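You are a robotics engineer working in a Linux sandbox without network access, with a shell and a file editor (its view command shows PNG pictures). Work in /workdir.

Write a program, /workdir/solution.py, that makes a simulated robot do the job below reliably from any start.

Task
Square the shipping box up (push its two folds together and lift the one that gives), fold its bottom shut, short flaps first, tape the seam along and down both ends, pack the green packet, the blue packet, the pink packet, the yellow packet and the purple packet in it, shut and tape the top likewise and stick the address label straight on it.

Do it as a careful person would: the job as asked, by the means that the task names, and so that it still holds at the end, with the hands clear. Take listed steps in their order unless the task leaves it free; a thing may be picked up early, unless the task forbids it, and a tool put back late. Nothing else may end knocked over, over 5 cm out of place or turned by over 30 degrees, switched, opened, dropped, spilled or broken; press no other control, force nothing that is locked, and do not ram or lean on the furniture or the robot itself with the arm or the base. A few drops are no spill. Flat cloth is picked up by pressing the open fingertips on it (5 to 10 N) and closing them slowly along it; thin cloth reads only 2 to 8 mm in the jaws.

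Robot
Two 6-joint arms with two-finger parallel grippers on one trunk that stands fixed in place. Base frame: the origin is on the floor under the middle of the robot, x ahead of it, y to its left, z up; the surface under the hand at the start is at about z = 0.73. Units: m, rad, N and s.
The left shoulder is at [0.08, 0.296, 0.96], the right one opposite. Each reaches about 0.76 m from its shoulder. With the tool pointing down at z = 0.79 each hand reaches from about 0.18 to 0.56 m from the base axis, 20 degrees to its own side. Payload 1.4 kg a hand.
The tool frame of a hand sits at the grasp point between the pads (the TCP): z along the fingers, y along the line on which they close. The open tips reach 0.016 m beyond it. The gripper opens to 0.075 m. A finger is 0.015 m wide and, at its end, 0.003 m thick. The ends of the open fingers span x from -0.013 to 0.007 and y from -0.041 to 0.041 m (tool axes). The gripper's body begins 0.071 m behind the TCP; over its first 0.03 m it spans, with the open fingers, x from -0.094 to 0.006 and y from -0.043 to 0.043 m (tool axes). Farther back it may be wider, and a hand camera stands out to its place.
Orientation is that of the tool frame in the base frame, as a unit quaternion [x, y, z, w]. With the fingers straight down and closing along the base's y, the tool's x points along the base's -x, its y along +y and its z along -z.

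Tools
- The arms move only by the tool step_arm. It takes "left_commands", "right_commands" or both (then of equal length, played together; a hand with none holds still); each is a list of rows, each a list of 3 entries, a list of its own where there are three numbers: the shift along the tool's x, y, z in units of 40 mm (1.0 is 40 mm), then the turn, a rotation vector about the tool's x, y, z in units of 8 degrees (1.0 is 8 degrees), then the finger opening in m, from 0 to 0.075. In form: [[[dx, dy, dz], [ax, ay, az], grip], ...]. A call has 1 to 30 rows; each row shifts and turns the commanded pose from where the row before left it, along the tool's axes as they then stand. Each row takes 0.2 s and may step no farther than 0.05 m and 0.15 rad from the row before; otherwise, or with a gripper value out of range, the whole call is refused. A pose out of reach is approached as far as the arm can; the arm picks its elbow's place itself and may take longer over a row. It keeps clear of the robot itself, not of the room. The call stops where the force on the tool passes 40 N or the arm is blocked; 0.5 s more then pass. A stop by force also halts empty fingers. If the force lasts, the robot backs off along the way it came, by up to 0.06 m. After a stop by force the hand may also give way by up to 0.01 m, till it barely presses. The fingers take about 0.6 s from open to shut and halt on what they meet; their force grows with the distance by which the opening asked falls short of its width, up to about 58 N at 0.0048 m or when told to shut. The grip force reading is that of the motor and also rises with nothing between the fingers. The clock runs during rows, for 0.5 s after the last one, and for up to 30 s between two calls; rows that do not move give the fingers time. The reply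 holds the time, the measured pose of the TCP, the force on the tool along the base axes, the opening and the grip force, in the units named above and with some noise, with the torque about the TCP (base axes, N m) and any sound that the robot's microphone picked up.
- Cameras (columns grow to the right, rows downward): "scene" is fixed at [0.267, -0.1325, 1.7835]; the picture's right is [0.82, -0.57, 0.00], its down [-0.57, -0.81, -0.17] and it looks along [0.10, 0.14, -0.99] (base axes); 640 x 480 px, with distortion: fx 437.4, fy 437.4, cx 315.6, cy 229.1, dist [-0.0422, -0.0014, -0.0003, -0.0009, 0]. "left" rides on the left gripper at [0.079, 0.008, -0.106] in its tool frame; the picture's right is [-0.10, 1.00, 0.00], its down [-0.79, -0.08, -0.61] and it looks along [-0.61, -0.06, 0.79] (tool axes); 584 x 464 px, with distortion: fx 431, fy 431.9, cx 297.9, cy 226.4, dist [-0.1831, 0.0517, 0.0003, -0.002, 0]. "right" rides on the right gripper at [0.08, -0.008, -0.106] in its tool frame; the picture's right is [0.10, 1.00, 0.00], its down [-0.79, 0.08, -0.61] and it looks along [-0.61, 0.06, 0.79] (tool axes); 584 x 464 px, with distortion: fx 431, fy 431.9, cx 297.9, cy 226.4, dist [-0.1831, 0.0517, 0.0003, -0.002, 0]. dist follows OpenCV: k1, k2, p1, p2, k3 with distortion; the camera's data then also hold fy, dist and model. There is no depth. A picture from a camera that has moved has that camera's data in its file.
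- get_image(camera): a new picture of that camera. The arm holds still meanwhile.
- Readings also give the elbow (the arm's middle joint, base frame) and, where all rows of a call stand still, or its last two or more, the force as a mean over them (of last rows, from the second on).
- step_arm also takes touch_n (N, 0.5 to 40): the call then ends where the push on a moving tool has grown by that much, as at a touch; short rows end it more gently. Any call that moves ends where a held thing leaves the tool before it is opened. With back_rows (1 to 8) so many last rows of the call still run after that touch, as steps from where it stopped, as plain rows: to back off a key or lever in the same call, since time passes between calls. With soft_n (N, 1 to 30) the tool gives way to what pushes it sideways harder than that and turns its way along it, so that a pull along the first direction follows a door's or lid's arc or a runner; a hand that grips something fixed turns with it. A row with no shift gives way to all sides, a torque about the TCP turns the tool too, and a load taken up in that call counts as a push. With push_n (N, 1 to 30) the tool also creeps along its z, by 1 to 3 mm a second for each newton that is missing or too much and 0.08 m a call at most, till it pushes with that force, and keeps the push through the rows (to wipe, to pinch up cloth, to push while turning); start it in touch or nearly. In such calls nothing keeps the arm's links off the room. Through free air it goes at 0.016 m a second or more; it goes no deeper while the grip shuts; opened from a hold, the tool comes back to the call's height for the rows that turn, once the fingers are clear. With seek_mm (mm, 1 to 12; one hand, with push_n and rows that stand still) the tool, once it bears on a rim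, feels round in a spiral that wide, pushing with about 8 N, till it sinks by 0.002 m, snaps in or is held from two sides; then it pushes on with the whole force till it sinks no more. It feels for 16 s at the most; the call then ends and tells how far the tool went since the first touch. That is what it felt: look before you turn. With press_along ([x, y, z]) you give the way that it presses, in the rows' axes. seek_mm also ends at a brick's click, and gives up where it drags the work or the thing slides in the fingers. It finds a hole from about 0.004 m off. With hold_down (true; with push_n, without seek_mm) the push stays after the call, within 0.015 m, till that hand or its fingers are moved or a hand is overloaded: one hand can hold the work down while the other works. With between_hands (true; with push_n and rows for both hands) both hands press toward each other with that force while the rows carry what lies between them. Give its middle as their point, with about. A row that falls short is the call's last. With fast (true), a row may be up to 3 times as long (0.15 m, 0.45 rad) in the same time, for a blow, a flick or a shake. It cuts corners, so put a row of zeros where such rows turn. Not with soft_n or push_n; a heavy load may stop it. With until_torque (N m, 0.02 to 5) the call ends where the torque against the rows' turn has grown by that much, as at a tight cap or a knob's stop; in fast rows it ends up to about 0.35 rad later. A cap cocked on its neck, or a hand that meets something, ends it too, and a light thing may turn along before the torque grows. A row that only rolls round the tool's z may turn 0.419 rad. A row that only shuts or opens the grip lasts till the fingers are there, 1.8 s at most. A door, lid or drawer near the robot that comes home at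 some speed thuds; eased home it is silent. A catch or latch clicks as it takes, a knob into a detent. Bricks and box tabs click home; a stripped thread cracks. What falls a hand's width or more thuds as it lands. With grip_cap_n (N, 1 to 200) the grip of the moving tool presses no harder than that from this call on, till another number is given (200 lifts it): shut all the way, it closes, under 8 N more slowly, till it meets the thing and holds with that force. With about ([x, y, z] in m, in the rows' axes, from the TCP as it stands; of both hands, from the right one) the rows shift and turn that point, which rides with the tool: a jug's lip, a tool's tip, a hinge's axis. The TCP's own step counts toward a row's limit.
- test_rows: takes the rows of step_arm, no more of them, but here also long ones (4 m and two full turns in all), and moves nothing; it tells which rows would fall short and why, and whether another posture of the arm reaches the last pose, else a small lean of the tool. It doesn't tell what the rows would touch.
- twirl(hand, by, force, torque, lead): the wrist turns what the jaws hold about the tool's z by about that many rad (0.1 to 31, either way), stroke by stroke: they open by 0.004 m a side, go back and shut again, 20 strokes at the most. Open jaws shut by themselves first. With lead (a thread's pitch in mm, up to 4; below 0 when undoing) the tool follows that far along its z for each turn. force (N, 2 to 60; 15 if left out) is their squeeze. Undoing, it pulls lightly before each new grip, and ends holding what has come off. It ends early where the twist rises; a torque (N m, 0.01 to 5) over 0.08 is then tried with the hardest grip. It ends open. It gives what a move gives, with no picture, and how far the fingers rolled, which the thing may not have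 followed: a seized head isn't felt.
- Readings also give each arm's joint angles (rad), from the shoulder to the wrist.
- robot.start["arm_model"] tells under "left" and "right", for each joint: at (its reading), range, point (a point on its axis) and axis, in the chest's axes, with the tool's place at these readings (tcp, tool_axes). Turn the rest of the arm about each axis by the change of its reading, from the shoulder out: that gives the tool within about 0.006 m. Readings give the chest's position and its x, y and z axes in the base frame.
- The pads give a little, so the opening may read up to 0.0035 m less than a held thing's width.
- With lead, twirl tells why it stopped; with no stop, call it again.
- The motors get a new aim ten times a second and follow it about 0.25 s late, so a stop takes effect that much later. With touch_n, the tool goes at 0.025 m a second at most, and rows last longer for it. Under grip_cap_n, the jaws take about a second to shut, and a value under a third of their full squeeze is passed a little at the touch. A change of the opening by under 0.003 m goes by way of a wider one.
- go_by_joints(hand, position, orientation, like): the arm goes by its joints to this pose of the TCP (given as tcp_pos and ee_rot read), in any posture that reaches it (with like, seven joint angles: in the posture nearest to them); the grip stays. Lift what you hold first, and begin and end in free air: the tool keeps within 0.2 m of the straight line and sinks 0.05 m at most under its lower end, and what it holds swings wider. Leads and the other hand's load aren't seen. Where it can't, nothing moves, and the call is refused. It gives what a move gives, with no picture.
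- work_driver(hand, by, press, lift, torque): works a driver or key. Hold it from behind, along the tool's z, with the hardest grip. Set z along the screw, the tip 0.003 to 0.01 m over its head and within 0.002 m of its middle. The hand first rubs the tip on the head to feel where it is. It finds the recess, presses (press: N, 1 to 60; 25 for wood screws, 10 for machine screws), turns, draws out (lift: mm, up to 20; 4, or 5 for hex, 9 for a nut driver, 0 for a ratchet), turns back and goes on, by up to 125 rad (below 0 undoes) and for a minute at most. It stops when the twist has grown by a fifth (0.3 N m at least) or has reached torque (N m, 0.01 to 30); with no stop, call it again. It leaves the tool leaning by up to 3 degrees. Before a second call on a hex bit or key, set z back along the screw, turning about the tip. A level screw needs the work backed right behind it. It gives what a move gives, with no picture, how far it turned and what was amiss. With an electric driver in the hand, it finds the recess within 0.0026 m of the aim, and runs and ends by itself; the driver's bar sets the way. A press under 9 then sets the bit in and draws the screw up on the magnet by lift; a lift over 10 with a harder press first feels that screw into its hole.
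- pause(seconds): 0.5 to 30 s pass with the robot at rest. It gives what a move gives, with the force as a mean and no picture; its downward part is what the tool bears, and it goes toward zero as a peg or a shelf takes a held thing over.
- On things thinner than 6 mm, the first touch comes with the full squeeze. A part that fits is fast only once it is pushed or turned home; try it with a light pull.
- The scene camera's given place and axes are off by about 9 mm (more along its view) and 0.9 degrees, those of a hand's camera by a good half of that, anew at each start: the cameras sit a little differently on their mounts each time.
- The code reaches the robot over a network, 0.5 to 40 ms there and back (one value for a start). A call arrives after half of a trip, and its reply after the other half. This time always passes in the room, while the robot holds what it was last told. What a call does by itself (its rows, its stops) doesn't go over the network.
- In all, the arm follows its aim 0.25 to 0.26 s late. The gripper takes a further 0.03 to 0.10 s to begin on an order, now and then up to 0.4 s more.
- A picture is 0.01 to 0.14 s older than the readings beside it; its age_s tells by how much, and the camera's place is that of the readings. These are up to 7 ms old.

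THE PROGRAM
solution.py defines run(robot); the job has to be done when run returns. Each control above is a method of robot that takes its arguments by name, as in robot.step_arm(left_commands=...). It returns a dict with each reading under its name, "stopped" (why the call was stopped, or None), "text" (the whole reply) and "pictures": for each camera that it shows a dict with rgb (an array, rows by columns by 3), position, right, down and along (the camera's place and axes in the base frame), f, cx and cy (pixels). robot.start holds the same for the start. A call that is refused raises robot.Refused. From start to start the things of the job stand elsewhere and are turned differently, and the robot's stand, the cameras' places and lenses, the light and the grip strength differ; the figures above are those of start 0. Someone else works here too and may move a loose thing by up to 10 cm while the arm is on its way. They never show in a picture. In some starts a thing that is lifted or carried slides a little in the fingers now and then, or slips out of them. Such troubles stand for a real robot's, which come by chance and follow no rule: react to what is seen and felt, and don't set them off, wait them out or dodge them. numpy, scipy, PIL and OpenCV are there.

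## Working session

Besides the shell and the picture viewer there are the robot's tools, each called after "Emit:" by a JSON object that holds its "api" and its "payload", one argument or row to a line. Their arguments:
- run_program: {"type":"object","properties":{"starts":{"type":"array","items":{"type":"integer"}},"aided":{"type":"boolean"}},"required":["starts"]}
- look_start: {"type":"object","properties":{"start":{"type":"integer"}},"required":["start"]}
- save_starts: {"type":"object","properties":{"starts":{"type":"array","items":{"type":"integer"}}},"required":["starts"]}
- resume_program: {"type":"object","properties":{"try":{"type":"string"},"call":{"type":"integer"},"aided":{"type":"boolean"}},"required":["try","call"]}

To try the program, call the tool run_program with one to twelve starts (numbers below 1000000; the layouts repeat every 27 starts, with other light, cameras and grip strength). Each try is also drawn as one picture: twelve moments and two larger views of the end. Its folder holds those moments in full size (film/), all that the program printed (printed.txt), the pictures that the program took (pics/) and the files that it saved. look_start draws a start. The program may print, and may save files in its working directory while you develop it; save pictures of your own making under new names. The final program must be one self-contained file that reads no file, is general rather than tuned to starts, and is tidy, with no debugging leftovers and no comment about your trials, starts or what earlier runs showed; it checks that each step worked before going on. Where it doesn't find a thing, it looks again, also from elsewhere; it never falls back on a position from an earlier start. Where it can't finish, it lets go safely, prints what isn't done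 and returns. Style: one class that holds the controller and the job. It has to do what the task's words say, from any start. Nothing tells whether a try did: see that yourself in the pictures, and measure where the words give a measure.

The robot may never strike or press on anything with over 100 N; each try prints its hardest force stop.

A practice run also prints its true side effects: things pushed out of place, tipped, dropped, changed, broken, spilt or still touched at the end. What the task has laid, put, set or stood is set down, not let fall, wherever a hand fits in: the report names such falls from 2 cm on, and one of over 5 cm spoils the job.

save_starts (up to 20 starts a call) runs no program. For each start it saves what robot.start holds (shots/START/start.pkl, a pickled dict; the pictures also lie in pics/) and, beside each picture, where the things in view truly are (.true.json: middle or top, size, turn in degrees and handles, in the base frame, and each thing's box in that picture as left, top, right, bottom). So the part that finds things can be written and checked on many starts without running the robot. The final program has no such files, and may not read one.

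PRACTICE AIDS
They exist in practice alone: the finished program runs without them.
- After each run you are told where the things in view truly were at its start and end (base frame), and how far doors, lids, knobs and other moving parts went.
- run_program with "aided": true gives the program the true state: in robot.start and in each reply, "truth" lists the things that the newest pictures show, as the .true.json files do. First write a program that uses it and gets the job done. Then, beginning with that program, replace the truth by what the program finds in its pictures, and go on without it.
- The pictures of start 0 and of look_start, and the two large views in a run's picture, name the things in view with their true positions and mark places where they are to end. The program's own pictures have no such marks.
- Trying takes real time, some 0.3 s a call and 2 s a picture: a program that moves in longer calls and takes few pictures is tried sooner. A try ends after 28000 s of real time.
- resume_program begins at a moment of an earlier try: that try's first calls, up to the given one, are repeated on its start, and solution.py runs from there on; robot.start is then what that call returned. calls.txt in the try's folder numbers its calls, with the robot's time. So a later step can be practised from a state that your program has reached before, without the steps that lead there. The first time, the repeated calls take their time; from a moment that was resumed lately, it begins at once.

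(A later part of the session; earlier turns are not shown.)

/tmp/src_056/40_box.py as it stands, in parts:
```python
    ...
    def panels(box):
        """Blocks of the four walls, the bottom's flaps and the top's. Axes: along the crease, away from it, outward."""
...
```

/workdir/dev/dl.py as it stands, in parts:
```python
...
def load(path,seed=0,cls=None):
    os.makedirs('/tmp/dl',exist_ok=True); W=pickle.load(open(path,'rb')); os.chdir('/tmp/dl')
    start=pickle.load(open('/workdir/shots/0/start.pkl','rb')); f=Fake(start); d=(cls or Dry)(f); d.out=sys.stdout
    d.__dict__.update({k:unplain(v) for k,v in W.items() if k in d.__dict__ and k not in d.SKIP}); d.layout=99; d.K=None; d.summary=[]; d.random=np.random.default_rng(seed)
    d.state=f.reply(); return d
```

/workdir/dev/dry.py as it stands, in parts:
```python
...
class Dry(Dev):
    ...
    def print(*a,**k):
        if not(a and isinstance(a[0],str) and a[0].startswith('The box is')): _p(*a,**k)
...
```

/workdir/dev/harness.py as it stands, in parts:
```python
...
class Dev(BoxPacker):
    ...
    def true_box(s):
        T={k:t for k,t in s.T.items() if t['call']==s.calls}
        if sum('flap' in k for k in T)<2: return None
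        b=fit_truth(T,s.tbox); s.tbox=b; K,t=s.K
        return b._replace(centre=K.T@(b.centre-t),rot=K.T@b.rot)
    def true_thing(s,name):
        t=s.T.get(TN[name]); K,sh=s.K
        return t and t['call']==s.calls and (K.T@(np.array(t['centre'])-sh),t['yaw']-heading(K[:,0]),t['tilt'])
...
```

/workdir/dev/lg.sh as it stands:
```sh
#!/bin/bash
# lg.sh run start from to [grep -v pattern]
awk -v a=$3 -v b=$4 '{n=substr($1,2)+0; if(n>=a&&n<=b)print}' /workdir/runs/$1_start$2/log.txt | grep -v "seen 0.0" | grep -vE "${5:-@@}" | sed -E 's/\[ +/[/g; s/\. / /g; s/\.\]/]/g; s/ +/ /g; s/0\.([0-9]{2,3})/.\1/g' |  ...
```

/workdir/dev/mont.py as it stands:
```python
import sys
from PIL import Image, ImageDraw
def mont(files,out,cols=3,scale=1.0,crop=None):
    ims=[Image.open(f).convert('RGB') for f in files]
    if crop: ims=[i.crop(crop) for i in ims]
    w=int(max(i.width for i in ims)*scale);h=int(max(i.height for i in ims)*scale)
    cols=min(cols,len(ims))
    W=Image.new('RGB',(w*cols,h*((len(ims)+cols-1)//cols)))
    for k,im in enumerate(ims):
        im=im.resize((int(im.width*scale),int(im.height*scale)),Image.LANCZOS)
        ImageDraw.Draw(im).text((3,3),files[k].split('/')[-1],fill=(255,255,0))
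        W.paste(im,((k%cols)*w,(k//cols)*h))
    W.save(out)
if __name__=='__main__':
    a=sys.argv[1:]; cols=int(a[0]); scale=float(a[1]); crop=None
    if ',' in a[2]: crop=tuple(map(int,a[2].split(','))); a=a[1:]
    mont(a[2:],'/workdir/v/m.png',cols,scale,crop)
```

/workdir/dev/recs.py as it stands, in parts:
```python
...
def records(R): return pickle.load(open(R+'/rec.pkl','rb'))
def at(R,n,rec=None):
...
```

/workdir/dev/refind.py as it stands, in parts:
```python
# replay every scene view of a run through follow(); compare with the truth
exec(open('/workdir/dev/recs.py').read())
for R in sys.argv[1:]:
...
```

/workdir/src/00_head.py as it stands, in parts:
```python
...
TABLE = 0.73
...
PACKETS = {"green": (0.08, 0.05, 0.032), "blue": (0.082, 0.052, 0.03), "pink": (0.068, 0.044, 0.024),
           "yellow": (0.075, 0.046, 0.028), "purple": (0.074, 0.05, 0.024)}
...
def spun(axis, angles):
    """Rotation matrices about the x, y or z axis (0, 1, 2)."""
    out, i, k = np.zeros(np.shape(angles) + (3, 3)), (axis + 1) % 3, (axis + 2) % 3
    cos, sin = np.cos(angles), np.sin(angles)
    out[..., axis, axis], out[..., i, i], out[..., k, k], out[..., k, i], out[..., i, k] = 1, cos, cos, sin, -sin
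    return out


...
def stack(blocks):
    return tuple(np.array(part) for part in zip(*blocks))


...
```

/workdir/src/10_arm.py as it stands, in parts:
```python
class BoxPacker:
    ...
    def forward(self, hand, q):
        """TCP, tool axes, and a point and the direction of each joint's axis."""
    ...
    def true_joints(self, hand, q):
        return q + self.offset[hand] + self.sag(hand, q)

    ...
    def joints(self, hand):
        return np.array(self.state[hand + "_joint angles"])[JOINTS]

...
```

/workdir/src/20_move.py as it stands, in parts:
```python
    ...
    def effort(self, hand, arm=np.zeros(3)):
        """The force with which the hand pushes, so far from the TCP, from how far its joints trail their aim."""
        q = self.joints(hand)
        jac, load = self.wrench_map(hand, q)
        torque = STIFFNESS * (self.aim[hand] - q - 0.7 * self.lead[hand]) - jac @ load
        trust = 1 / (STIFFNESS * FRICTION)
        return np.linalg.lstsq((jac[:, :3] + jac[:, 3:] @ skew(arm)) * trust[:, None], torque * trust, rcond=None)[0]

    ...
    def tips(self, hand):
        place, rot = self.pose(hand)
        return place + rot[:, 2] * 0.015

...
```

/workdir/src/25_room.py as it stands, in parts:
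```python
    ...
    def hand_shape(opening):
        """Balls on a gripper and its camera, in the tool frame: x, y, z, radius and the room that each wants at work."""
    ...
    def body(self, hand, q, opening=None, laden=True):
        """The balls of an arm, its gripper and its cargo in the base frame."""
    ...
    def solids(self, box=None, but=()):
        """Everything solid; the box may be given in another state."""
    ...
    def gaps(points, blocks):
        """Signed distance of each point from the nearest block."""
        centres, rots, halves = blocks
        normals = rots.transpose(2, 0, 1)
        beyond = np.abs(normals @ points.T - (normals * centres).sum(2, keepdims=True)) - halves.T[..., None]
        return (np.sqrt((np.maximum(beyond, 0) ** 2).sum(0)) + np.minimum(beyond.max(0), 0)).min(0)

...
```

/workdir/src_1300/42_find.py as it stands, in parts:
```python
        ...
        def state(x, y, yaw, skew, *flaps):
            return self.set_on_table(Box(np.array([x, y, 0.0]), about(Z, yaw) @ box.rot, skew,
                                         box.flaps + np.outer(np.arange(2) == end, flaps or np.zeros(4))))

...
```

View /workdir/runs/057_start20/film.png

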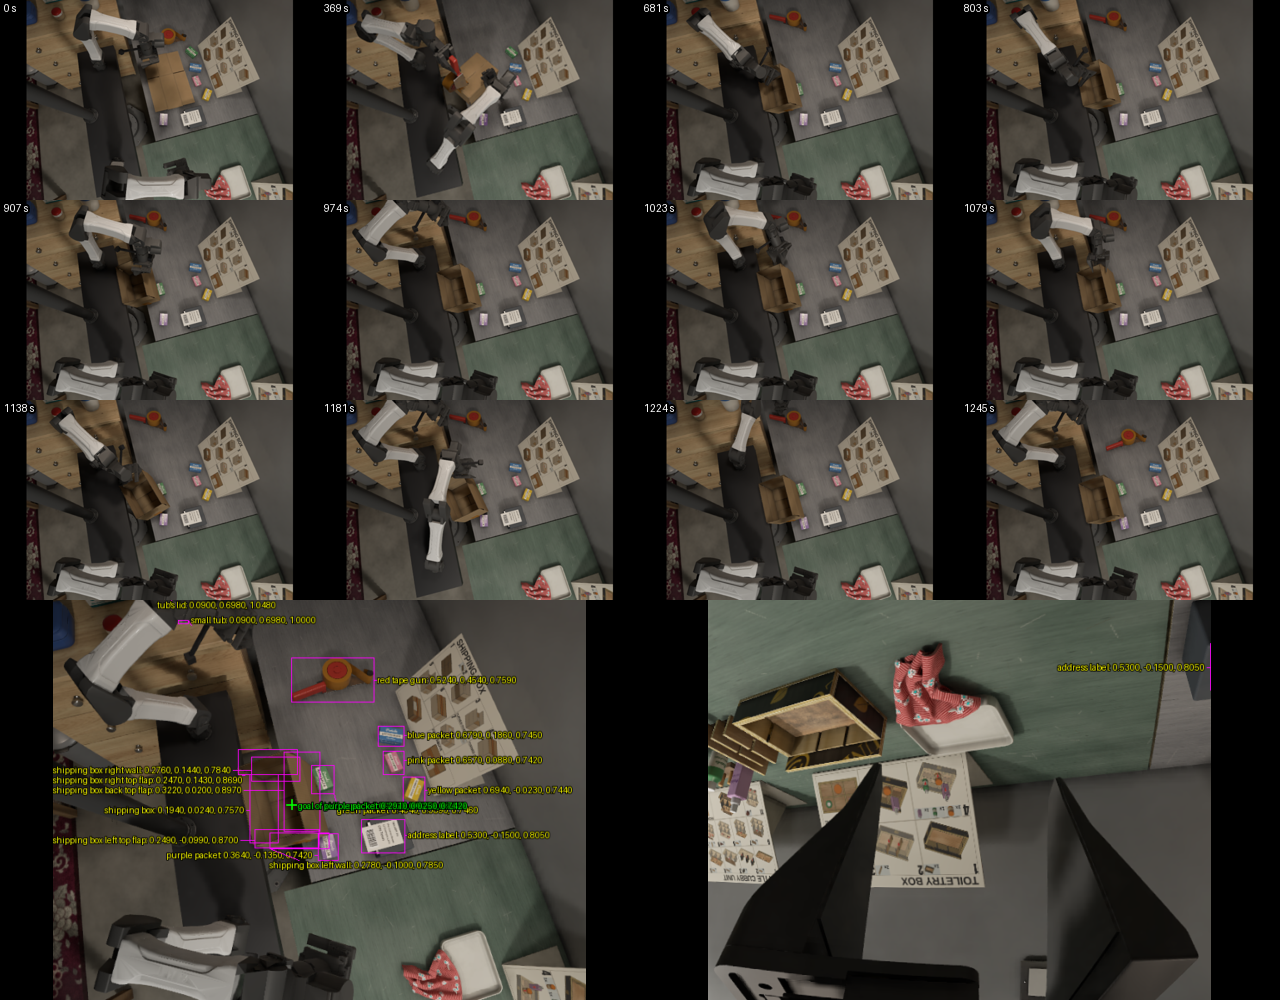

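```bash
cd /workdir && for r in runs/056_start* runs/057_start*; do echo "== $r"; grep -E "APPROACH (grasp|drag)|PLACE .* held [1-9-]" $r/log.txt | sed -E 's/\[ +/[/g; s/ +/ /g' | cut -c1-130; done 2>/dev/null | head -120
```

```text
== runs/056_start0
#226 APPROACH grasp green left 0.91 [25.53 1.81 0.18]
#243 APPROACH grasp blue left 0.92 [26.41 0.24 -0.18]
#260 APPROACH grasp pink left 0.88 [29.56 5.99 0.16]
#275 APPROACH drag yellow left 1.00 [-0. 0. -83.59 -39.5 48.74 2.73]
#284 APPROACH grasp yellow left 1.00 [0. 0. 0.]
#299 APPROACH grasp purple right 0.86 [30.45 0.17 4.7 ]
== runs/056_start10
== runs/056_start13
#316 APPROACH grasp green left 0.92 [0.77 -2.4 6.89]
== runs/056_start17
#203 APPROACH grasp green left 0.89 [31.25 1.11 -0.82]
#220 APPROACH drag blue left 1.00 [0. -0. 59.48 -10.31 33.9 10.51]
#229 APPROACH drag blue left 1.00 [0. -0. 27.75 -61.49 52.66 8.29]
#238 APPROACH grasp blue right 0.86 [46.13 0.67 -0.04]
#255 APPROACH grasp pink left 0.79 [47.13 6.82 3.47]
#270 APPROACH drag yellow left 0.94 [0.01 -0. -104.63 -27.96 47.47 28.91]
#294 APPROACH grasp yellow right 0.81 [43.22 -10.49 -0.96]
#320 APPROACH grasp yellow right 0.77 [40.42 -18. -1.57]
#346 APPROACH grasp yellow right 0.72 [46.36 -17.44 -5.49]
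#386 APPROACH grasp yellow right 0.82 [39.03 -12.46 0.21]
#448 APPROACH grasp yellow right 0.69 [42.54 -14.27 -10.76]
== runs/056_start20
== runs/056_start22
#199 APPROACH grasp green left 0.64 [51.31 18. 12. ]
#216 APPROACH drag blue left 1.00 [0. 0. 36.18 -40.11 51.23 47.24]
#225 APPROACH drag blue left 1.00 [0. 0. -79.96 -24.1 63.21 13.39]
#234 APPROACH grasp blue left 0.93 [-0.12 -0.18 6.42]
#274 APPROACH drag blue right 0.48 [-0.02 -0. 62.85 105.44 63.93 63.43]
== runs/056_start24
== runs/056_start3
#258 APPROACH grasp green left 0.93 [0.64 4.53 -4.92]
#275 APPROACH grasp blue left 0.93 [-1.11 1.49 -6.1 ]
#292 APPROACH grasp pink left 0.88 [37.42 0.49 -0.14]
#307 APPROACH drag yellow left 1.00 [-0. 0. -96.57 -49.47 49.73 48.92]
#316 APPROACH drag yellow left 0.96 [-0.01 0. -128.29 -57.48 47.97 40.76]
#325 APPROACH drag yellow right 0.99 [0. -0. -48.71 65.88 20.7 45.37]
#334 APPROACH grasp yellow left 0.87 [42.75 -0.25 -0.34]
#349 APPROACH grasp purple right 0.87 [33.42 0.36 -2.45]
== runs/056_start5
#238 APPROACH grasp green left 1.00 [0. 0. 0.]
#255 APPROACH grasp blue left 1.00 [0. 0. 0.]
#272 APPROACH grasp pink left 0.87 [2.09 9.1 -7.64]
#287 APPROACH grasp yellow left 0.90 [28.41 -0.48 1.72]
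#302 APPROACH grasp purple right 0.67 [41.86 17.68 12. ]
#318 APPROACH grasp purple right 0.81 [45.95 10.46 -0.05]
#327 APPROACH grasp purple right 0.77 [45.79 1.96 8.74]
== runs/057_start1
== runs/057_start10
== runs/057_start13
#203 PLACE green left held -2 0.57 [2.851 3.039 1.628 -0. -0. -26.722 37.71 10.746 0.013 0.001]
#203 APPROACH grasp green left 0.92 [-2.38 -0.04 7.72]
#220 PLACE blue left held -1 0.80 [0.857 26.689 0.643 -0.001 0.011 -1.855 37.469 5.61 0.006 0.002]
#220 APPROACH grasp blue left 0.93 [-0.74 0.01 -6.88]
#237 PLACE pink left held 27 0.79 [5.34 1.282 6.266 0.001 0.01 7.963 -2.213 2.074 -0.009 0.015]
#237 APPROACH grasp pink left 0.88 [27.46 0.72 3.29]
#252 PLACE yellow left held 41 0.68 [9.95 -3.538 0.123 0.004 0.012 41.05 -1.738 7.623 -0. -0.021]
#252 APPROACH grasp yellow left 0.87 [41.44 1.38 -0.01]
#267 PLACE purple right held 9 0.61 [1.168 5.386 -2.235 -0.002 0.012 -45.463 -15.304 8.025 0.012 -0.024]
#267 APPROACH grasp purple right 0.97 [8.78 -1.16 0.15]
== runs/057_start17
#202 PLACE green left held 32 0.47 [3.415 -0.211 2.967 -0.003 -0. 27.007 -6.8 10.384 -0.018 -0.02 ]
#202 APPROACH grasp green left 0.90 [31.83 -0.06 -0.13]
#219 APPROACH drag blue left 1.00 [-0. -0. 83.77 -29.9 36.71 16.22]
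#228 APPROACH drag blue left 1.00 [-0. 0. 22.51 -75.74 29.94 11.63]
#237 PLACE blue right held 45 0.22 [4.835 -21.69 0.702 -0. 0.012 30.677 16.167 -0.006 0.007 -0.008]
#237 APPROACH grasp blue right 0.85 [44.73 1.31 -0.6 ]
#246 PLACE blue right held 47 0.12 [5.215 -20.915 1.801 -0.002 0.002 24.067 -14.272 5.016 -0.043 -0.003]
#246 APPROACH grasp blue right 0.85 [47.09 -1.2 -0.01]
#263 PLACE pink left held 48 0.78 [8.852 -0.723 -0.248 -0.001 0.005 16.465 13.246 -0.285 -0.008 0.029]
#263 APPROACH grasp pink left 0.81 [47.54 9.36 0.54]
#274 PLACE pink left held 45 0.75 [8.099 -0.147 0.891 -0.001 0.01 9.418 5.482 7.876 -0.001 0.004]
#274 APPROACH grasp pink left 0.78 [45.12 16.01 -0.13]
#289 APPROACH drag yellow left 0.99 [-0. 0. -7.92 -29.14 53.45 44.07]
#298 APPROACH drag yellow left 1.00 [0. 0. -98.04 -27.8 45.27 24.85]
#307 PLACE yellow right held 30 0.78 [8.277 -1.168 1.135 0.001 0.012 18.999 21.779 -5.726 0.022 0.017]
#307 APPROACH grasp yellow right 0.82 [29.56 -3.31 7.47]
#322 PLACE purple right held 19 0.44 [3.902 2.039 -6.95 0.001 0.008 -35.007 -6.545 0.675 0.047 0.004]
#322 APPROACH grasp purple right 0.94 [18.86 1.19 0.01]
== runs/057_start2
#211 PLACE green left held -20 0.41 [-0.289 -0.899 -0.425 -0. 0.009 27.998 33.368 11.814 -0.045 -0.032]
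#211 APPROACH grasp green left 0.78 [-19.88 -8.44 11.68]
#228 PLACE blue left held 40 0.37 [3.568 25.99 -5.384 0. 0.008 6.999 4.764 4.785 -0.039 -0.038]
#228 APPROACH grasp blue left 0.86 [39.86 -3.11 -0.38]
#245 APPROACH drag pink right 0.95 [0.01 -0. 3.93 52.47 34.27 42.42]
#254 PLACE pink right held -14 0.64 [0.685 -3.324 -0.076 0.003 0.01 14.206 -14.778 -6.716 0.016 0.017]
#254 APPROACH grasp pink right 0.78 [-14.36 -11.45 12. ]
#269 APPROACH drag yellow left 1.00 [0. 0. 47.29 -58.3 59.13 30.13]
#278 APPROACH drag yellow left 1.00 [0. -0. 31.24 -56.32 57.93 36.2 ]
#287 APPROACH drag yellow left 1.00 [-0. -0. 56.85 -61.85 54.57 8.08]
#296 APPROACH drag yellow left 1.00 [0. -0. 40.95 -63.09 55.91 40.89]
#309 APPROACH drag yellow left 1.00 [0. -0. -98.28 -34.5 50.93 21.79]
#318 PLACE yellow left held 42 0.69 [10.105 13.64 -4.897 0.003 0.012 27.413 6.72 0.72 -0.005 -0.037]
#318 APPROACH grasp yellow left 0.80 [41.63 -14.13 -0.78]
#333 APPROACH drag purple left 1.00 [0. 0. 174.13 7.22 19.37 5.22]
#342 PLACE purple right held 8 0.63 [0.538 4.4 -4.548 -0.004 0.012 -16.875 -36.316 4.131 0.003 0.01 ]
#342 APPROACH grasp purple right 0.95 [8.45 5. 0.31]
== runs/057_start20
#257 PLACE green left held 52 0.09 [-0.668 -0.987 -0.001 0. 0.003 -14.151 40. 12. 0.048 -0.04 ]
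#258 APPROACH grasp green left 0.71 [52. 15.13 5.69]
== runs/057_start22
#202 PLACE green left held 51 0.06 [5.034 0.909 -0.61 -0. 0.003 -33.056 4.442 -12. 0.016 -0.009]
#202 APPROACH grasp green left 0.63 [50.95 18. 12. ]
#219 APPROACH drag blue left 1.00 [0. -0. -15.26 -31.98 49.77 8.39]
#228 APPROACH grasp blue left 1.00 [0. 0. 0.]
#245 PLACE pink left held 45 0.79 [8.222 1.84 0.094 -0. 0. 34.927 28.317 3.881 -0.001 -0.018]
#245 APPROACH grasp pink left 0.86 [44.56 0.14 -0.1 ]
== runs/057_start24
```

```bash
cd /workdir && python3 - <<'E'
import json,glob,numpy as np
for s in range(27):
    f=glob.glob(f'shots/{s}/pics/*scene*.true.json') or glob.glob(f'shots/{s}/**/*scene*.true.json',recursive=True)
    t=json.load(open(f[0]))
    t=t if isinstance(t,list) else t.get('things',t)
    out=[]
    for n in ('green','blue','pink','yellow','purple','address label','tape gun'):
        for k in t:
            nm=k.get('name','')
            if (nm.startswith(n+' packet') or (n in('address label','tape gun') and nm.endswith(n))):
                p=k.get('middle') or k.get('top'); out.append('%s(%.2f,%.2f)'%(n[:2],p[0],p[1])); break
    print(s,' '.join(out))
E
```

```text
Traceback (most recent call last):
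  File "<stdin>", line 11, in <module>
TypeError: 'NoneType' object is not subscriptable
```

```bash
cd /workdir && cat dev/recs.py | head -60; for r in 056_start22 056_start17 057_start17 057_start2 057_start22 056_start3; do echo == $r; grep -nE "APPROACH drag|^#[0-9]+ drag " runs/$r/log.txt | sed -E 's/\[ +/[/g; s/ +/ /g' | cut -d: -f2- | cut -c1-130; done | head -90
```

```text
import sys,glob,pickle,os
os.environ['OMP_NUM_THREADS']=os.environ['OPENBLAS_NUM_THREADS']='1'
exec(compile(''.join(open(f).read() for f in sorted(glob.glob('/workdir/src/*.py')))+open('/workdir/dev/harness.py').read(),'sol','exec'))
DRY=True
class Stub:
    Refused=ValueError
    start=pickle.load(open('/workdir/shots/0/start.pkl','rb'))
def records(R): return pickle.load(open(R+'/rec.pkl','rb'))
def at(R,n,rec=None):
    "a Dev as it stood after call n of a run"
    rec=[r for r in rec or records(R) if r['n']<=n]; cwd=os.getcwd(); os.chdir('/tmp'); d=Dev(Stub()); os.chdir(cwd); d.out=sys.stdout
    S=pickle.load(open(R+'/ck_end.pkl','rb')); S.update(rec[-1]['snap'])
    d.__dict__.update({k:unplain(v) for k,v in S.items() if k not in d.SKIP}); d.state=[x for x in rec if 'left_tcp_pos' in x['reply']][-1]['reply']
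    d.cargo={h:np.zeros((0,5)) for h in HANDS}
    if d.holding['left']=='gun': d.hold_gun(*d.gun_hold)
    for r in rec[-3:]: d.calls=r['n']; d.see(r['reply'])
    return d
def view(R,n,d,rec=None):
    r=[r for r in rec or records(R) if r['n']==n][0]; v=dict(r['view']); v['rgb']=np.ascontiguousarray(cv2.imread('%s/v%04d_%s.png'%(R,n,v['name']))[:,:,::-1]); v['clear']=d.clear_of_robot(v); return v
def show_fit(b,name,view,blocks,hiders,s=2,reach=0.005,pad=25):
    pts,dirs=b.edge_points(blocks); i,sd,off,w=b.find_edges(name,view,pts,dirs,stack(blocks),stack(hiders),reach)
    im=(255*(view['rgb']/255)**0.7).astype('u1'); im[view['clear']==0]//=2; im=cv2.resize(im,None,fx=s,fy=s,interpolation=cv2.INTER_CUBIC)
    for p,q,ww in zip(b.project(view,pts[i]),b.project(view,pts[i]+sd*off[:,None]),w):
        cv2.circle(im,tuple(((p+.5)*s).astype(int)),1,(0,0,255),-1); cv2.circle(im,tuple(((q+.5)*s).astype(int)),2,(255,int(255*ww),0),-1)
    P=b.project(view,pts); P=P[(P>-90).all(1)]
    if len(P):
        lo=np.maximum((P.min(0)-pad)*s,0).astype(int); hi=((P.max(0)+pad)*s).astype(int); im=im[lo[1]:hi[1],lo[0]:hi[0]]
    return im[:,:,::-1]
def sheet(ims,h=300,f='/workdir/v/m.png'):
    ims=[cv2.resize(i,None,fx=h/i.shape[0],fy=h/i.shape[0]) for i in ims if i.size]; cv2.imwrite(f,np.hstack(ims))
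== 056_start22
#216 APPROACH drag blue left 1.00 [0. 0. 36.18 -40.11 51.23 47.24]
#225 APPROACH drag blue left 1.00 [0. 0. -79.96 -24.1 63.21 13.39]
#274 APPROACH drag blue right 0.48 [-0.02 -0. 62.85 105.44 63.93 63.43]
== 056_start17
#220 APPROACH drag blue left 1.00 [0. -0. 59.48 -10.31 33.9 10.51]
#229 APPROACH drag blue left 1.00 [0. -0. 27.75 -61.49 52.66 8.29]
#270 APPROACH drag yellow left 0.94 [0.01 -0. -104.63 -27.96 47.47 28.91]
== 057_start17
#219 APPROACH drag blue left 1.00 [-0. -0. 83.77 -29.9 36.71 16.22]
#228 APPROACH drag blue left 1.00 [-0. 0. 22.51 -75.74 29.94 11.63]
#289 APPROACH drag yellow left 0.99 [-0. 0. -7.92 -29.14 53.45 44.07]
#298 APPROACH drag yellow left 1.00 [0. 0. -98.04 -27.8 45.27 24.85]
== 057_start2
#245 APPROACH drag pink right 0.95 [0.01 -0. 3.93 52.47 34.27 42.42]
#269 APPROACH drag yellow left 1.00 [0. 0. 47.29 -58.3 59.13 30.13]
#278 APPROACH drag yellow left 1.00 [0. -0. 31.24 -56.32 57.93 36.2 ]
#287 APPROACH drag yellow left 1.00 [-0. -0. 56.85 -61.85 54.57 8.08]
#296 APPROACH drag yellow left 1.00 [0. -0. 40.95 -63.09 55.91 40.89]
#309 APPROACH drag yellow left 1.00 [0. -0. -98.28 -34.5 50.93 21.79]
#333 APPROACH drag purple left 1.00 [0. 0. 174.13 7.22 19.37 5.22]
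== 057_start22
#219 APPROACH drag blue left 1.00 [0. -0. -15.26 -31.98 49.77 8.39]
== 056_start3
#307 APPROACH drag yellow left 1.00 [-0. 0. -96.57 -49.47 49.73 48.92]
#316 APPROACH drag yellow left 0.96 [-0.01 0. -128.29 -57.48 47.97 40.76]
#325 APPROACH drag yellow right 0.99 [0. -0. -48.71 65.88 20.7 45.37]
```

```bash
cd /workdir && cat > /tmp/dg.py <<'E'
exec(open('/workdir/dev/recs.py').read())
import re
for R in ('057_start17','057_start2','057_start22','056_start3','056_start22','056_start17','056_start0'):
    R='/workdir/runs/'+R
    try: rec=records(R)
    except Exception as e: print(R,e); continue
    for line in open(R+'/log.txt'):
        m=re.match(r'#(\d+) APPROACH drag (\w+) (\w+) ([\d.]+) (.*)',line)
        if not m: continue
        n=int(m[1]); name,hand=m[2],m[3]
        d0=at(R,n,rec); p0=d0.true_thing(name)[0]
        print(R[-12:],n,name,hand,re.sub(' +',' ',m[5]),'at',p0.round(3))
        for k in range(n+4,n+8):
            r=[x for x in rec if x['n']==k]
            if not r or 'left_tcp_pos' not in r[0]['reply'] or 'view' in r[0] and r[0]['view']: continue
            d=at(R,k,rec)
            B=d.body(hand,d.joints(hand),0.0); tips=d.tips(hand)
            sh=d.hand_shape(0.0); cam=(sh[:,0]>0.05); h=B[:len(sh),2]-B[:len(sh),3]-TABLE
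            others=d.gaps(B[:,:3],stack(d.solids(but=[name])[1:]))-B[:,3]
            print('    ',k,'tips above top %.1f'%(1e3*(tips[2]-TABLE-PACKETS[name][2])),'cam over table %.0f'%(1e3*h[cam].min()),'wrist %.0f'%(1e3*(B[len(sh):,2]-B[len(sh):,3]-TABLE).min()),'others %.0f'%(1e3*others.min()),'ball',others.argmin()-len(sh),'F',d.effort(hand).round(1),'moved',((d.true_thing(name)[0]-p0)*1e3).round(0))
E
python3 /tmp/dg.py 2>&1 | tail -70
```

```text
/057_start17 219 blue left [ -0. -0. 83.77 -29.9 36.71 16.22] at [0.681 0.158 0.745]
     224 tips above top 1.1 cam over table 112 wrist 148 others 48 ball 0 F [ 1.8 -0.2 -4.9] moved [0. 0. 0.]
     225 tips above top 24.7 cam over table 164 wrist 197 others 33 ball -44 F [ 0.1 -0.5  0.3] moved [-112.   -0.    0.]
/057_start17 228 blue left [ -0. 0. 22.51 -75.74 29.94 11.63] at [0.569 0.157 0.745]
     233 tips above top 3.3 cam over table 88 wrist 177 others 45 ball 0 F [ 0.6 -0.3 -4.9] moved [0. 0. 0.]
     234 tips above top 22.0 cam over table 152 wrist 205 others 43 ball 0 F [-0.2 -0.5  1.3] moved [-16. -26.   0.]
/057_start17 289 yellow left [ -0. 0. -7.92 -29.14 53.45 44.07] at [ 0.658 -0.06   0.744]
     294 tips above top 32.1 cam over table 54 wrist 172 others 39 ball 2 F [ 1.6 -1.1 -1.1] moved [0. 0. 0.]
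     295 tips above top 61.9 cam over table 83 wrist 201 others 40 ball 0 F [ 1.1 -1.  -0.4] moved [0. 0. 0.]
     296 tips above top 297.6 cam over table 364 wrist 304 others 34 ball 0 F [-0.   0.2 -0.2] moved [0. 0. 0.]
/057_start17 298 yellow left [ 0. 0. -98.04 -27.8 45.27 24.85] at [ 0.658 -0.06   0.744]
     303 tips above top 2.4 cam over table 110 wrist 123 others 26 ball 8 F [ 0.4 -0.3 -2.9] moved [1. 0. 0.]
     304 tips above top 21.9 cam over table 157 wrist 180 others 38 ball 0 F [-0.2  0.7  1.2] moved [-86.  73.   0.]
s/057_start2 245 pink right [ 0.01 -0. 3.93 52.47 34.27 42.42] at [ 0.639 -0.149  0.742]
     250 tips above top 4.0 cam over table 73 wrist 171 others 7 ball -120 F [ 0.6  0.8 -5.5] moved [0. 0. 0.]
     251 tips above top 23.1 cam over table 70 wrist 178 others 59 ball 0 F [ 0.2 -0.4 -0.6] moved [  20. -110.    0.]
s/057_start2 269 yellow left [ 0. 0. 47.29 -58.3 59.13 30.13] at [ 0.661 -0.043  0.744]
     274 tips above top 4.6 cam over table 28 wrist 120 others 19 ball -106 F [ 1.2 -1.  -4.2] moved [0. 0. 0.]
     275 tips above top 24.6 cam over table 117 wrist 192 others 43 ball 0 F [-0.2 -0.1  0.7] moved [0. 0. 0.]
s/057_start2 278 yellow left [ 0. -0. 31.24 -56.32 57.93 36.2 ] at [ 0.661 -0.043  0.744]
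     283 tips above top 5.7 cam over table 20 wrist 130 others 29 ball -110 F [ 0.7 -0.7 -4.1] moved [0. 0. 0.]
     284 tips above top 22.8 cam over table 94 wrist 187 others 43 ball 0 F [-0.5  0.   1.1] moved [0. 0. 0.]
s/057_start2 287 yellow left [ -0. -0. 56.85 -61.85 54.57 8.08] at [ 0.661 -0.043  0.744]
     292 tips above top 4.1 cam over table 48 wrist 125 others 16 ball -106 F [ 0.5 -0.5 -3.9] moved [0. 0. 0.]
     293 tips above top 23.6 cam over table 162 wrist 202 others 30 ball -44 F [-0.3 -0.4  1.3] moved [0. 0. 0.]
s/057_start2 296 yellow left [ 0. -0. 40.95 -63.09 55.91 40.89] at [ 0.661 -0.043  0.744]
     301 tips above top 5.7 cam over table 32 wrist 131 others 29 ball -106 F [ 0.4 -0.4 -3.7] moved [0. 0. 0.]
     302 tips above top -20.6 cam over table 24 wrist 122 others 31 ball 9 F [-12.9  15.3  17.7] moved [0. 0. 0.]
     303 tips above top -15.4 cam over table 28 wrist 125 others 33 ball 9 F [-0.4 -0.1 -0.4] moved [0. 0. 0.]
s/057_start2 309 yellow left [ 0. -0. -98.28 -34.5 50.93 21.79] at [ 0.661 -0.043  0.744]
     314 tips above top 2.5 cam over table 100 wrist 109 others 21 ball 8 F [ 0.5 -0.6 -3.7] moved [0. 0. 0.]
     315 tips above top 18.2 cam over table 156 wrist 181 others 50 ball 0 F [-0.1  0.4  1.2] moved [-47.  83.   0.]
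s/057_start2 333 purple left [ 0. 0. 174.13 7.22 19.37 5.22] at [ 0.401 -0.123  0.742]
     338 tips above top 2.9 cam over table 162 wrist 151 others 37 ball -85 F [ 1.  -0.4 -4.2] moved [1. 0. 0.]
     339 tips above top 22.2 cam over table 174 wrist 190 others 45 ball 0 F [-0.3 -0.4  1. ] moved [-31. -13.   0.]
/057_start22 219 blue left [ 0. -0. -15.26 -31.98 49.77 8.39] at [0.693 0.162 0.745]
     224 tips above top 5.0 cam over table 36 wrist 151 others 57 ball 0 F [-0.3  0.2 -4. ] moved [0. 0. 0.]
     225 tips above top 20.4 cam over table 154 wrist 203 others 31 ball -26 F [-0.4  0.2  2.3] moved [-138.   48.    0.]
s/056_start3 307 yellow left [ -0. 0. -96.57 -49.47 49.73 48.92] at [ 0.618 -0.12   0.744]
     312 tips above top 1.4 cam over table 98 wrist 110 others 12 ball -104 F [-1.1  1.1 -3.1] moved [0. 0. 0.]
     313 tips above top 21.1 cam over table 120 wrist 133 others 49 ball 8 F [-0.4 -0.1 -0.2] moved [-0.  1.  0.]
s/056_start3 316 yellow left [ -0.01 0. -128.29 -57.48 47.97 40.76] at [ 0.618 -0.119  0.744]
     321 tips above top 2.3 cam over table 130 wrist 101 others 15 ball -104 F [ 0.9 -1.3 -3.6] moved [0. 0. 0.]
     322 tips above top 19.3 cam over table 156 wrist 137 others 40 ball 1 F [ 0.4 -0.8 -0.1] moved [-1.  3.  0.]
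s/056_start3 325 yellow right [ 0. -0. -48.71 65.88 20.7 45.37] at [ 0.617 -0.116  0.744]
     330 tips above top 1.5 cam over table 116 wrist 178 others 23 ball -112 F [ 1.8  0.8 -5. ] moved [0. 0. 0.]
     331 tips above top 19.2 cam over table 78 wrist 165 others 32 ball -76 F [-0.3 -0.1  1. ] moved [ 28. 115.   0.]
/056_start22 216 blue left [ 0. 0. 36.18 -40.11 51.23 47.24] at [0.692 0.164 0.745]
     221 tips above top 4.5 cam over table 39 wrist 142 others 58 ball 9 F [ 1.2 -0.6 -5. ] moved [0. 0. 0.]
     222 tips above top 23.1 cam over table 66 wrist 168 others 34 ball -54 F [-0.5  0.2  0.3] moved [0. 0. 0.]
/056_start22 225 blue left [ 0. 0. -79.96 -24.1 63.21 13.39] at [0.692 0.164 0.745]
     230 tips above top 2.5 cam over table 53 wrist 88 others 49 ball 9 F [ 0.7 -0.6 -3.9] moved [0. 0. 0.]
     231 tips above top 23.3 cam over table 161 wrist 199 others 27 ball -9 F [-0.8  0.2  1. ] moved [-93.  40.   0.]
/056_start22 274 blue right [ -0.02 -0. 62.85 105.44 63.93 63.43] at [0.403 0.082 0.752]
     279 tips above top -5.4 cam over table 23 wrist 93 others 5 ball -156 F [-0.2 -0.5 -1.4] moved [0. 0. 0.]
     280 tips above top 24.9 cam over table 52 wrist 121 others 2 ball -156 F [ 0.3 -0.2  1. ] moved [-4. -2.  0.]
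/056_start17 220 blue left [ 0. -0. 59.48 -10.31 33.9 10.51] at [0.682 0.158 0.745]
     225 tips above top 22.4 cam over table 113 wrist 183 others 67 ball 1 F [-1.3  0.1  1.2] moved [-19.  48.   0.]
     226 tips above top 55.4 cam over table 146 wrist 216 others 87 ball 0 F [-1.1  0.1  1.2] moved [-19.  48.   0.]
     227 tips above top 293.1 cam over table 362 wrist 304 others 109 ball -156 F [-0.5 -0.   0.7] moved [-19.  48.   0.]
/056_start17 229 blue left [ 0. -0. 27.75 -61.49 52.66 8.29] at [0.663 0.206 0.745]
     234 tips above top 5.1 cam over table 33 wrist 143 others 75 ball -11 F [-0.1 -0.1 -3.7] moved [0. 0. 0.]
     235 tips above top 22.1 cam over table 159 wrist 204 others 36 ball -84 F [-0.7 -0.4  1.1] moved [-115.  -74.    0.]
/056_start17 270 yellow left [ 0.01 -0. -104.63 -27.96 47.47 28.91] at [ 0.658 -0.059  0.744]
     275 tips above top 0.9 cam over table 111 wrist 112 others 23 ball 8 F [ 0.5 -0.1 -3.9] moved [0. 0. 0.]
     276 tips above top -20.1 cam over table 105 wrist 115 others 26 ball 9 F [-23.5  19.8  23. ] moved [-20.  32.   9.]
     277 tips above top -17.1 cam over table 107 wrist 118 others 28 ball 9 F [-0.3  0.2  0.3] moved [-20.  32.   9.]
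s/056_start0 275 yellow left [ -0. 0. -83.59 -39.5 48.74 2.73] at [ 0.647 -0.011  0.744]
     280 tips above top 2.4 cam over table 88 wrist 122 others 29 ball -11 F [ 0.5 -0.1 -3.4] moved [0. 0. 0.]
     281 tips above top 21.7 cam over table 170 wrist 198 others 26 ball -10 F [0.8 0.  0.6] moved [-114.   99.    0.]
```

```bash
cd /workdir && W=330 dev/lg.sh 057 17 263 296 | grep -v " see " | head -50; ls runs/057_start17 | grep -E "v02(6|9)"; python3 - <<'E'
import pickle,numpy as np
s=pickle.load(open('/workdir/shots/0/start.pkl','rb'))
print(np.array(s['arm_model']['left']['range']))
E
```

```text
#263 T box [.34 .089 .782] d[2 3 0] rot[0 -0 -0] skew 92 -1 -0 0 0 gr[-8 60 15] 0/3 bl[-7 -59 14] -1/3
#263 PLACE pink left held 0 .86 [.259 -5.452 -3.833 0 .012 -6.071 2.881 -6.621 .008 .008]
#263 PLACE pink right held 0 .73 [2.933 -7.798 -1.963 -0 .011 8.796 -34.358 -11.875 -.013 -.003]
#263 PLACE pink left held 48 .78 [8.852 -.723 -.248 -.001 .005 16.465 13.246 -.285 -.008 .029]
#263 APPROACH grasp pink left .81 [47.54 9.36 .54]
#264 travel 657.7 |l [.635 .05 .794] e[2 -4 -1] 0.4d F[0 0 1] g65.6/0 
#268 grasp 661.0 |l [.646 .056 .769] e[10 1 19] 2.4d F[1 -1 -2] g65.6/0 the left forearm leant on something, up to 8 N
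#268 T box [.34 .086 .783] d[1 -1 0] rot[-0 0 0] skew 92 -1 -0 0 0
#269 grasp 665.2 |l [.649 .06 .777] e[13 5 27] 2.9d F[2 -3 -4] g0.0/21 the left forearm leant on something, up to 16 N
#269 T box [.34 .083 .782] d[2 -3 0] rot[0 -0 1] skew 92 -1 -0 0 0
#269 SETBACK the fingers have missed the pink packet grasp < fetch < pack
#269 RECOVER True False
#270 recover 666.7 |l [.654 .061 .806] e[5 1 29] 1.3d F[4 -3 -3] g20.1/0 |r [.257 -.404 1.07 ] e[-2 -3 1] 0.6d F[0 0 -1] g68.0/0 the left forearm leant on something, up to 19 N
#270 T box [.341 .083 .782] d[2 -3 0] rot[0 0 1] skew 92 -1 -0 0 0
#271 back_off 668.1 |l [.637 .077 .789] e[-6 2 -17] 2.8d F[1 0 2] g20.1/0 the left forearm leant on something, up to 17 N
#271 T box [.341 .083 .782] d[2 -3 0] rot[-0 0 1] skew 92 -1 -1 0 0
#272 travel 672.0 |l [.252 .398 1.069] e[1 -1 1] 0.2d F[0 0 -0] g20.1/0 
#273 travel 672.8 |r [.26 -.399 1.067] e[-2 -1 -3] 0.7d F[-0 1 1] g68.0/0 
#274 T box [.341 .083 .782] d[1 3 0] rot[0 0 -0] skew 92 -1 -1 1 0 gr[-8 60 15] -0/3 bl[-8 -59 14] -0/3
#274 PLACE pink left held 0 .87 [.716 3.423 .766 .001 .01 2.554 39.658 1.956 .021 .016]
#274 PLACE pink right held 0 .76 [2.709 -4.296 -2.186 -.001 .012 25.63 4.155 -3.286 -.015 -.017]
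#274 PLACE pink left held 45 .75 [8.099 -.147 .891 -.001 .01 9.418 5.482 7.876 -.001 .004]
#274 APPROACH grasp pink left .78 [45.12 16.01 -.13]
#275 travel 682.0 |l [.643 .051 .804] e[7 -4 8] 1.6d F[1 -1 -1] g66.4/0 
#279 grasp 685.8 |l [.639 .053 .754] e[1 -2 3] 0.2d F[1 -0 -0] g66.4/0 
#279 T box [.341 .083 .782] d[1 3 0] rot[0 0 -0] skew 92 -1 -1 1 0
#280 grasp 688.4 |l [.64 .052 .751] e[2 -3 1] 0.8d F[-0 0 0] g43.3/19 
#280 T box [.341 .083 .782] d[1 3 0] rot[0 0 -0] skew 92 -1 -1 1 0
#281 grasp 689.5 |l [.634 .055 .791] e[-4 0 -4] 1.3d F[1 -0 1] g43.3/19 
#281 T box [.341 .083 .782] d[1 3 0] rot[0 0 -0] skew 92 -1 -1 1 0 pink in hand [13 -8 9] yaw -66 tilt 3
#282 travel 693.3 |l [.336 .081 .987] e[2 -1 1] 0.2d F[0 -0 0] g43.3/19 
#283 set_down 695.8 |l [.335 .067 .831] e[-0 -2 0] 0.3d F[0 -0 -1] g43.3/19 
#283 T box [.341 .083 .782] d[2 3 0] rot[0 -0 -0] skew 92 -1 -1 1 0 pink in hand [6 1 7] yaw -99 tilt 37 gr[-8 60 15] -0/3 bl[-8 -59 14] -0/3 pi[-11 2 86] -2/37
#284 set_down 697.6 |l [.335 .064 .787] e[-1 -1 -0] 0.3d F[0 0 -1] g43.3/19 
#284 T box [.341 .083 .782] d[1 3 0] rot[0 -0 -0] skew 92 -1 -1 1 0 pink in hand [6 1 7] yaw -99 tilt 37 gr[-8 60 15] -0/3 bl[-8 -59 14] -0/3 pi[-14 2 42] -2/37
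#285 set_down 698.7 |l [.335 .064 .787] e[-1 -1 -0] 0.3d F[0 -0 -1] g52.0/0 
#285 T box [.341 .083 .782] d[1 3 0] rot[0 -0 -0] skew 92 -1 -1 1 0 gr[-8 60 15] -0/3 bl[-8 -59 14] -0/3 pi[1 2 9] -2/0
#286 fetch 700.9 |l [.336 .083 .986] e[2 0 1] 0.6d F[0 -0 1] g52.0/0 
#286 T box [.341 .083 .782] d[1 3 -0] rot[0 0 -0] skew 92 -1 -1 1 0 gr[-8 60 15] -0/3 bl[-8 -59 14] -0/3 pi[1 2 9] -2/0
#287 travel 704.8 |l [.25 .397 1.069] e[-1 -2 1] 0.6d F[1 0 -1] g52.0/0 
#288 STEP 8 packing the yellow packet t=705 cpu=182
#289 T box [.341 .083 .782] d[1 3 0] rot[0 0 -0] skew 92 -1 -1 1 0 gr[-8 60 15] 0/3 bl[-8 -59 14] 0/3 pi[1 2 9] -2/0
#289 PLACE yellow left held 0 .62 [8.003 9.204 -.354 -.001 .012 9.337 -25.943 .209 .02 -.015]
#289 PLACE yellow right held 0 .73 [6.088 6.904 -5.277 .001 .012 12.191 14.369 4.15 .027 -.003]
#289 APPROACH drag yellow left .99 [-0 0 -7.92 -29.14 53.45 44.07]
#290 travel 718.9 |l [.651 -.06 .794] e[1 -1 3] 0.5d F[1 -1 -1] g0.0/44 
#293 SETBACK a pose is out of the left arm's reach posture < move < drag < choose_pick < pack
#293 RECOVER True False
#294 recover 722.4 |l [.652 -.062 .799] e[2 -1 4] 0.3d F[2 -1 -1] g20.0/0 |r [.263 -0.4 1.068] e[1 -1 -2] 0.6d F[-1 0 1] g75.3/0 
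#294 T box [.341 .083 .782] d[2 3 0] rot[-0 -0 -0] skew 92 -1 -1 1 0
v0262_scene.png
v0263_scene.png
v0265_scene.png
v0267_left.png
v0291_scene.png
v0293_left.png
v0298_scene.png
[[-2.58309  3.01942]
 [-1.53589  2.05949]
 [ 0.       0.     ]
 [ 0.03491  3.05433]
 [-1.53589  1.53589]
 [ 0.03491  3.10669]
 [-2.05949  2.05949]]
```

```bash
cd /workdir && cat > /tmp/fa.py <<'E'
exec(open('/workdir/dev/recs.py').read())
R='/workdir/runs/057_start17'; rec=records(R)
for n in (264,268,269,270,271,275,279,280,281):
    d=at(R,n,rec); q=d.true_joints('left',d.joints('left')); tcp,rot,P,S=d.forward('left',q)
    box=d.true_box(); box=box if isinstance(box,Box) else d.box
    pts=[]
    for c,r,h in d.panels(box)[8:]:
        pts+= [c+r@[s*h[0],h[1],0] for s in np.linspace(-1,1,41)]
    pts=np.array(pts)
    plane=d.base[0]@spun(2,-q[0]); L=plane@spun(1,q[1]+q[2]); U=plane@spun(1,q[1])
    loc=(pts-P[2])@L
    print(n,d.joints('left').round(2),'elbow',P[2].round(3),np.round(d.state['left_elbow'],3),'wrist',P[3].round(3),d.state['text'][-60:].replace('\n',' '))
    sel=np.abs(loc[:,1])<0.05
    print('    ',(loc[sel][::4]*1e3).round(0).astype(int).tolist())
E
python3 /tmp/fa.py 2>&1 | cut -c1-420
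```

```text
264 [ 0.31  1.36  0.5   0.64  0.96 -0.7 ] elbow [0.32  0.22  1.014] [0.325 0.214 1.013] wrist [0.561 0.148 1.   ] st axes: [[1.0, 0.0, 0.0], [0.0, 1.0, 0.0], [0.0, 0.0, 1.0]]
     [[58, 8, 146], [63, 7, 130], [68, 5, 115], [73, 4, 99], [77, 2, 84], [82, 0, 68], [87, -1, 52], [91, -3, 37], [96, -4, 21], [101, -6, 6], [106, -8, -10], [102, -30, -12], [51, -48, 156], [52, -25, 153], [53, -2, 150]]
268 [ 0.3   1.44  0.45  0.58  0.95 -0.71] elbow [0.324 0.223 0.994] [0.33  0.22  0.995] wrist [0.566 0.156 0.971] , 0.0, 0.0002], [0.0, 1.0, -0.0001], [-0.0002, 0.0001, 1.0]]
     [[36, 0, 137], [41, -2, 122], [47, -3, 106], [52, -5, 91], [57, -7, 75], [62, -8, 60], [68, -10, 44], [73, -11, 29], [78, -13, 13], [83, -15, -2], [89, -16, -18], [85, -39, -20], [30, -34, 144], [31, -10, 141]]
269 [ 0.29  1.44  0.43  0.6   0.94 -0.72] elbow [0.325 0.226 0.994] [0.331 0.217 0.993] wrist [0.568 0.16  0.978] : [[1.0, 0.0, 0.0003], [0.0, 1.0, 0.0], [-0.0003, 0.0, 1.0]]
     [[40, -6, 136], [45, -7, 121], [50, -9, 105], [55, -10, 89], [59, -12, 74], [64, -13, 58], [69, -15, 43], [74, -17, 27], [79, -18, 11], [84, -20, -4], [89, -21, -20], [86, -44, -22], [34, -33, 142], [35, -10, 140]]
270 [ 0.28  1.43  0.35  0.67  0.94 -0.72] elbow [0.325 0.227 0.997] [0.331 0.223 0.995] wrist [0.568 0.162 1.005] : [[1.0, 0.0, 0.0003], [0.0, 1.0, 0.0], [-0.0003, 0.0, 1.0]]
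     [[55, -8, 133], [59, -9, 117], [62, -11, 101], [66, -12, 85], [69, -14, 69], [72, -15, 53], [76, -17, 37], [79, -18, 21], [82, -19, 5], [86, -21, -11], [89, -22, -27], [86, -45, -29], [50, -29, 139]]
271 [ 0.26  1.34  0.58  0.62  0.93 -0.74] elbow [0.321 0.233 1.022] [0.325 0.227 1.022] wrist [0.565 0.174 0.996] st axes: [[1.0, 0.0, 0.0], [0.0, 1.0, 0.0], [0.0, 0.0, 1.0]]
     [[59, -14, 151], [64, -15, 136], [70, -16, 121], [75, -17, 105], [81, -19, 90], [86, -20, 74], [92, -21, 59], [97, -22, 44], [103, -23, 28], [108, -24, 13], [114, -26, -3], [111, -50, -5], [53, -31, 156]]
275 [ 0.32  1.35  0.49  0.62  1.04 -0.61] elbow [0.318 0.217 1.018] [0.323 0.211 1.017] wrist [0.559 0.143 1.01 ] st axes: [[1.0, 0.0, 0.0], [0.0, 1.0, 0.0], [0.0, 0.0, 1.0]]
     [[66, 10, 146], [70, 8, 130], [75, 5, 114], [79, 3, 99], [84, 1, 83], [88, -1, 67], [92, -3, 52], [97, -5, 36], [101, -7, 20], [105, -10, 5], [110, -12, -11], [106, -36, -12], [59, -42, 157], [60, -19, 153], [61, 4, 150]]
279 [ 0.32  1.44  0.5   0.56  1.03 -0.62] elbow [0.322 0.216 0.995] [0.326 0.212 0.994] wrist [0.561 0.143 0.963] st axes: [[1.0, 0.0, 0.0], [0.0, 1.0, 0.0], [0.0, 0.0, 1.0]]
     [[32, 10, 139], [38, 8, 124], [44, 5, 109], [50, 3, 93], [55, 1, 78], [61, -1, 63], [67, -3, 48], [73, -5, 33], [79, -7, 17], [84, -10, 2], [90, -12, -13], [87, -36, -14], [24, -42, 150], [25, -19, 146], [27, 4, 143]]
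280 [ 0.32  1.44  0.51  0.53  1.03 -0.62] elbow [0.322 0.216 0.995] [0.326 0.212 0.994] wrist [0.561 0.143 0.959] st axes: [[1.0, 0.0, 0.0], [0.0, 1.0, 0.0], [0.0, 0.0, 1.0]]
     [[30, 10, 139], [36, 8, 124], [42, 5, 109], [48, 3, 94], [54, 1, 79], [60, -1, 64], [66, -3, 49], [72, -5, 34], [78, -7, 19], [84, -10, 3], [90, -12, -12], [87, -36, -13], [21, -42, 150], [23, -19, 146], [25, 4, 143]]
281 [ 0.32  1.38  0.45  0.68  1.03 -0.62] elbow [0.32  0.218 1.009] [0.324 0.213 1.009] wrist [0.561 0.144 1.002] st axes: [[1.0, 0.0, 0.0], [0.0, 1.0, 0.0], [0.0, 0.0, 1.0]]
     [[59, 8, 141], [63, 6, 125], [67, 4, 110], [72, 2, 94], [76, 0, 78], [80, -2, 63], [84, -4, 47], [89, -6, 31], [93, -8, 15], [97, -10, 0], [102, -12, -16], [98, -37, -17], [52, -43, 152], [53, -20, 149], [54, 3, 145]]
```

```bash
cd /workdir && python3 dev/mont.py 2 1.6 runs/057_start17/v0265_scene.png runs/057_start17/v0291_scene.png
```

```text
(no output)
```

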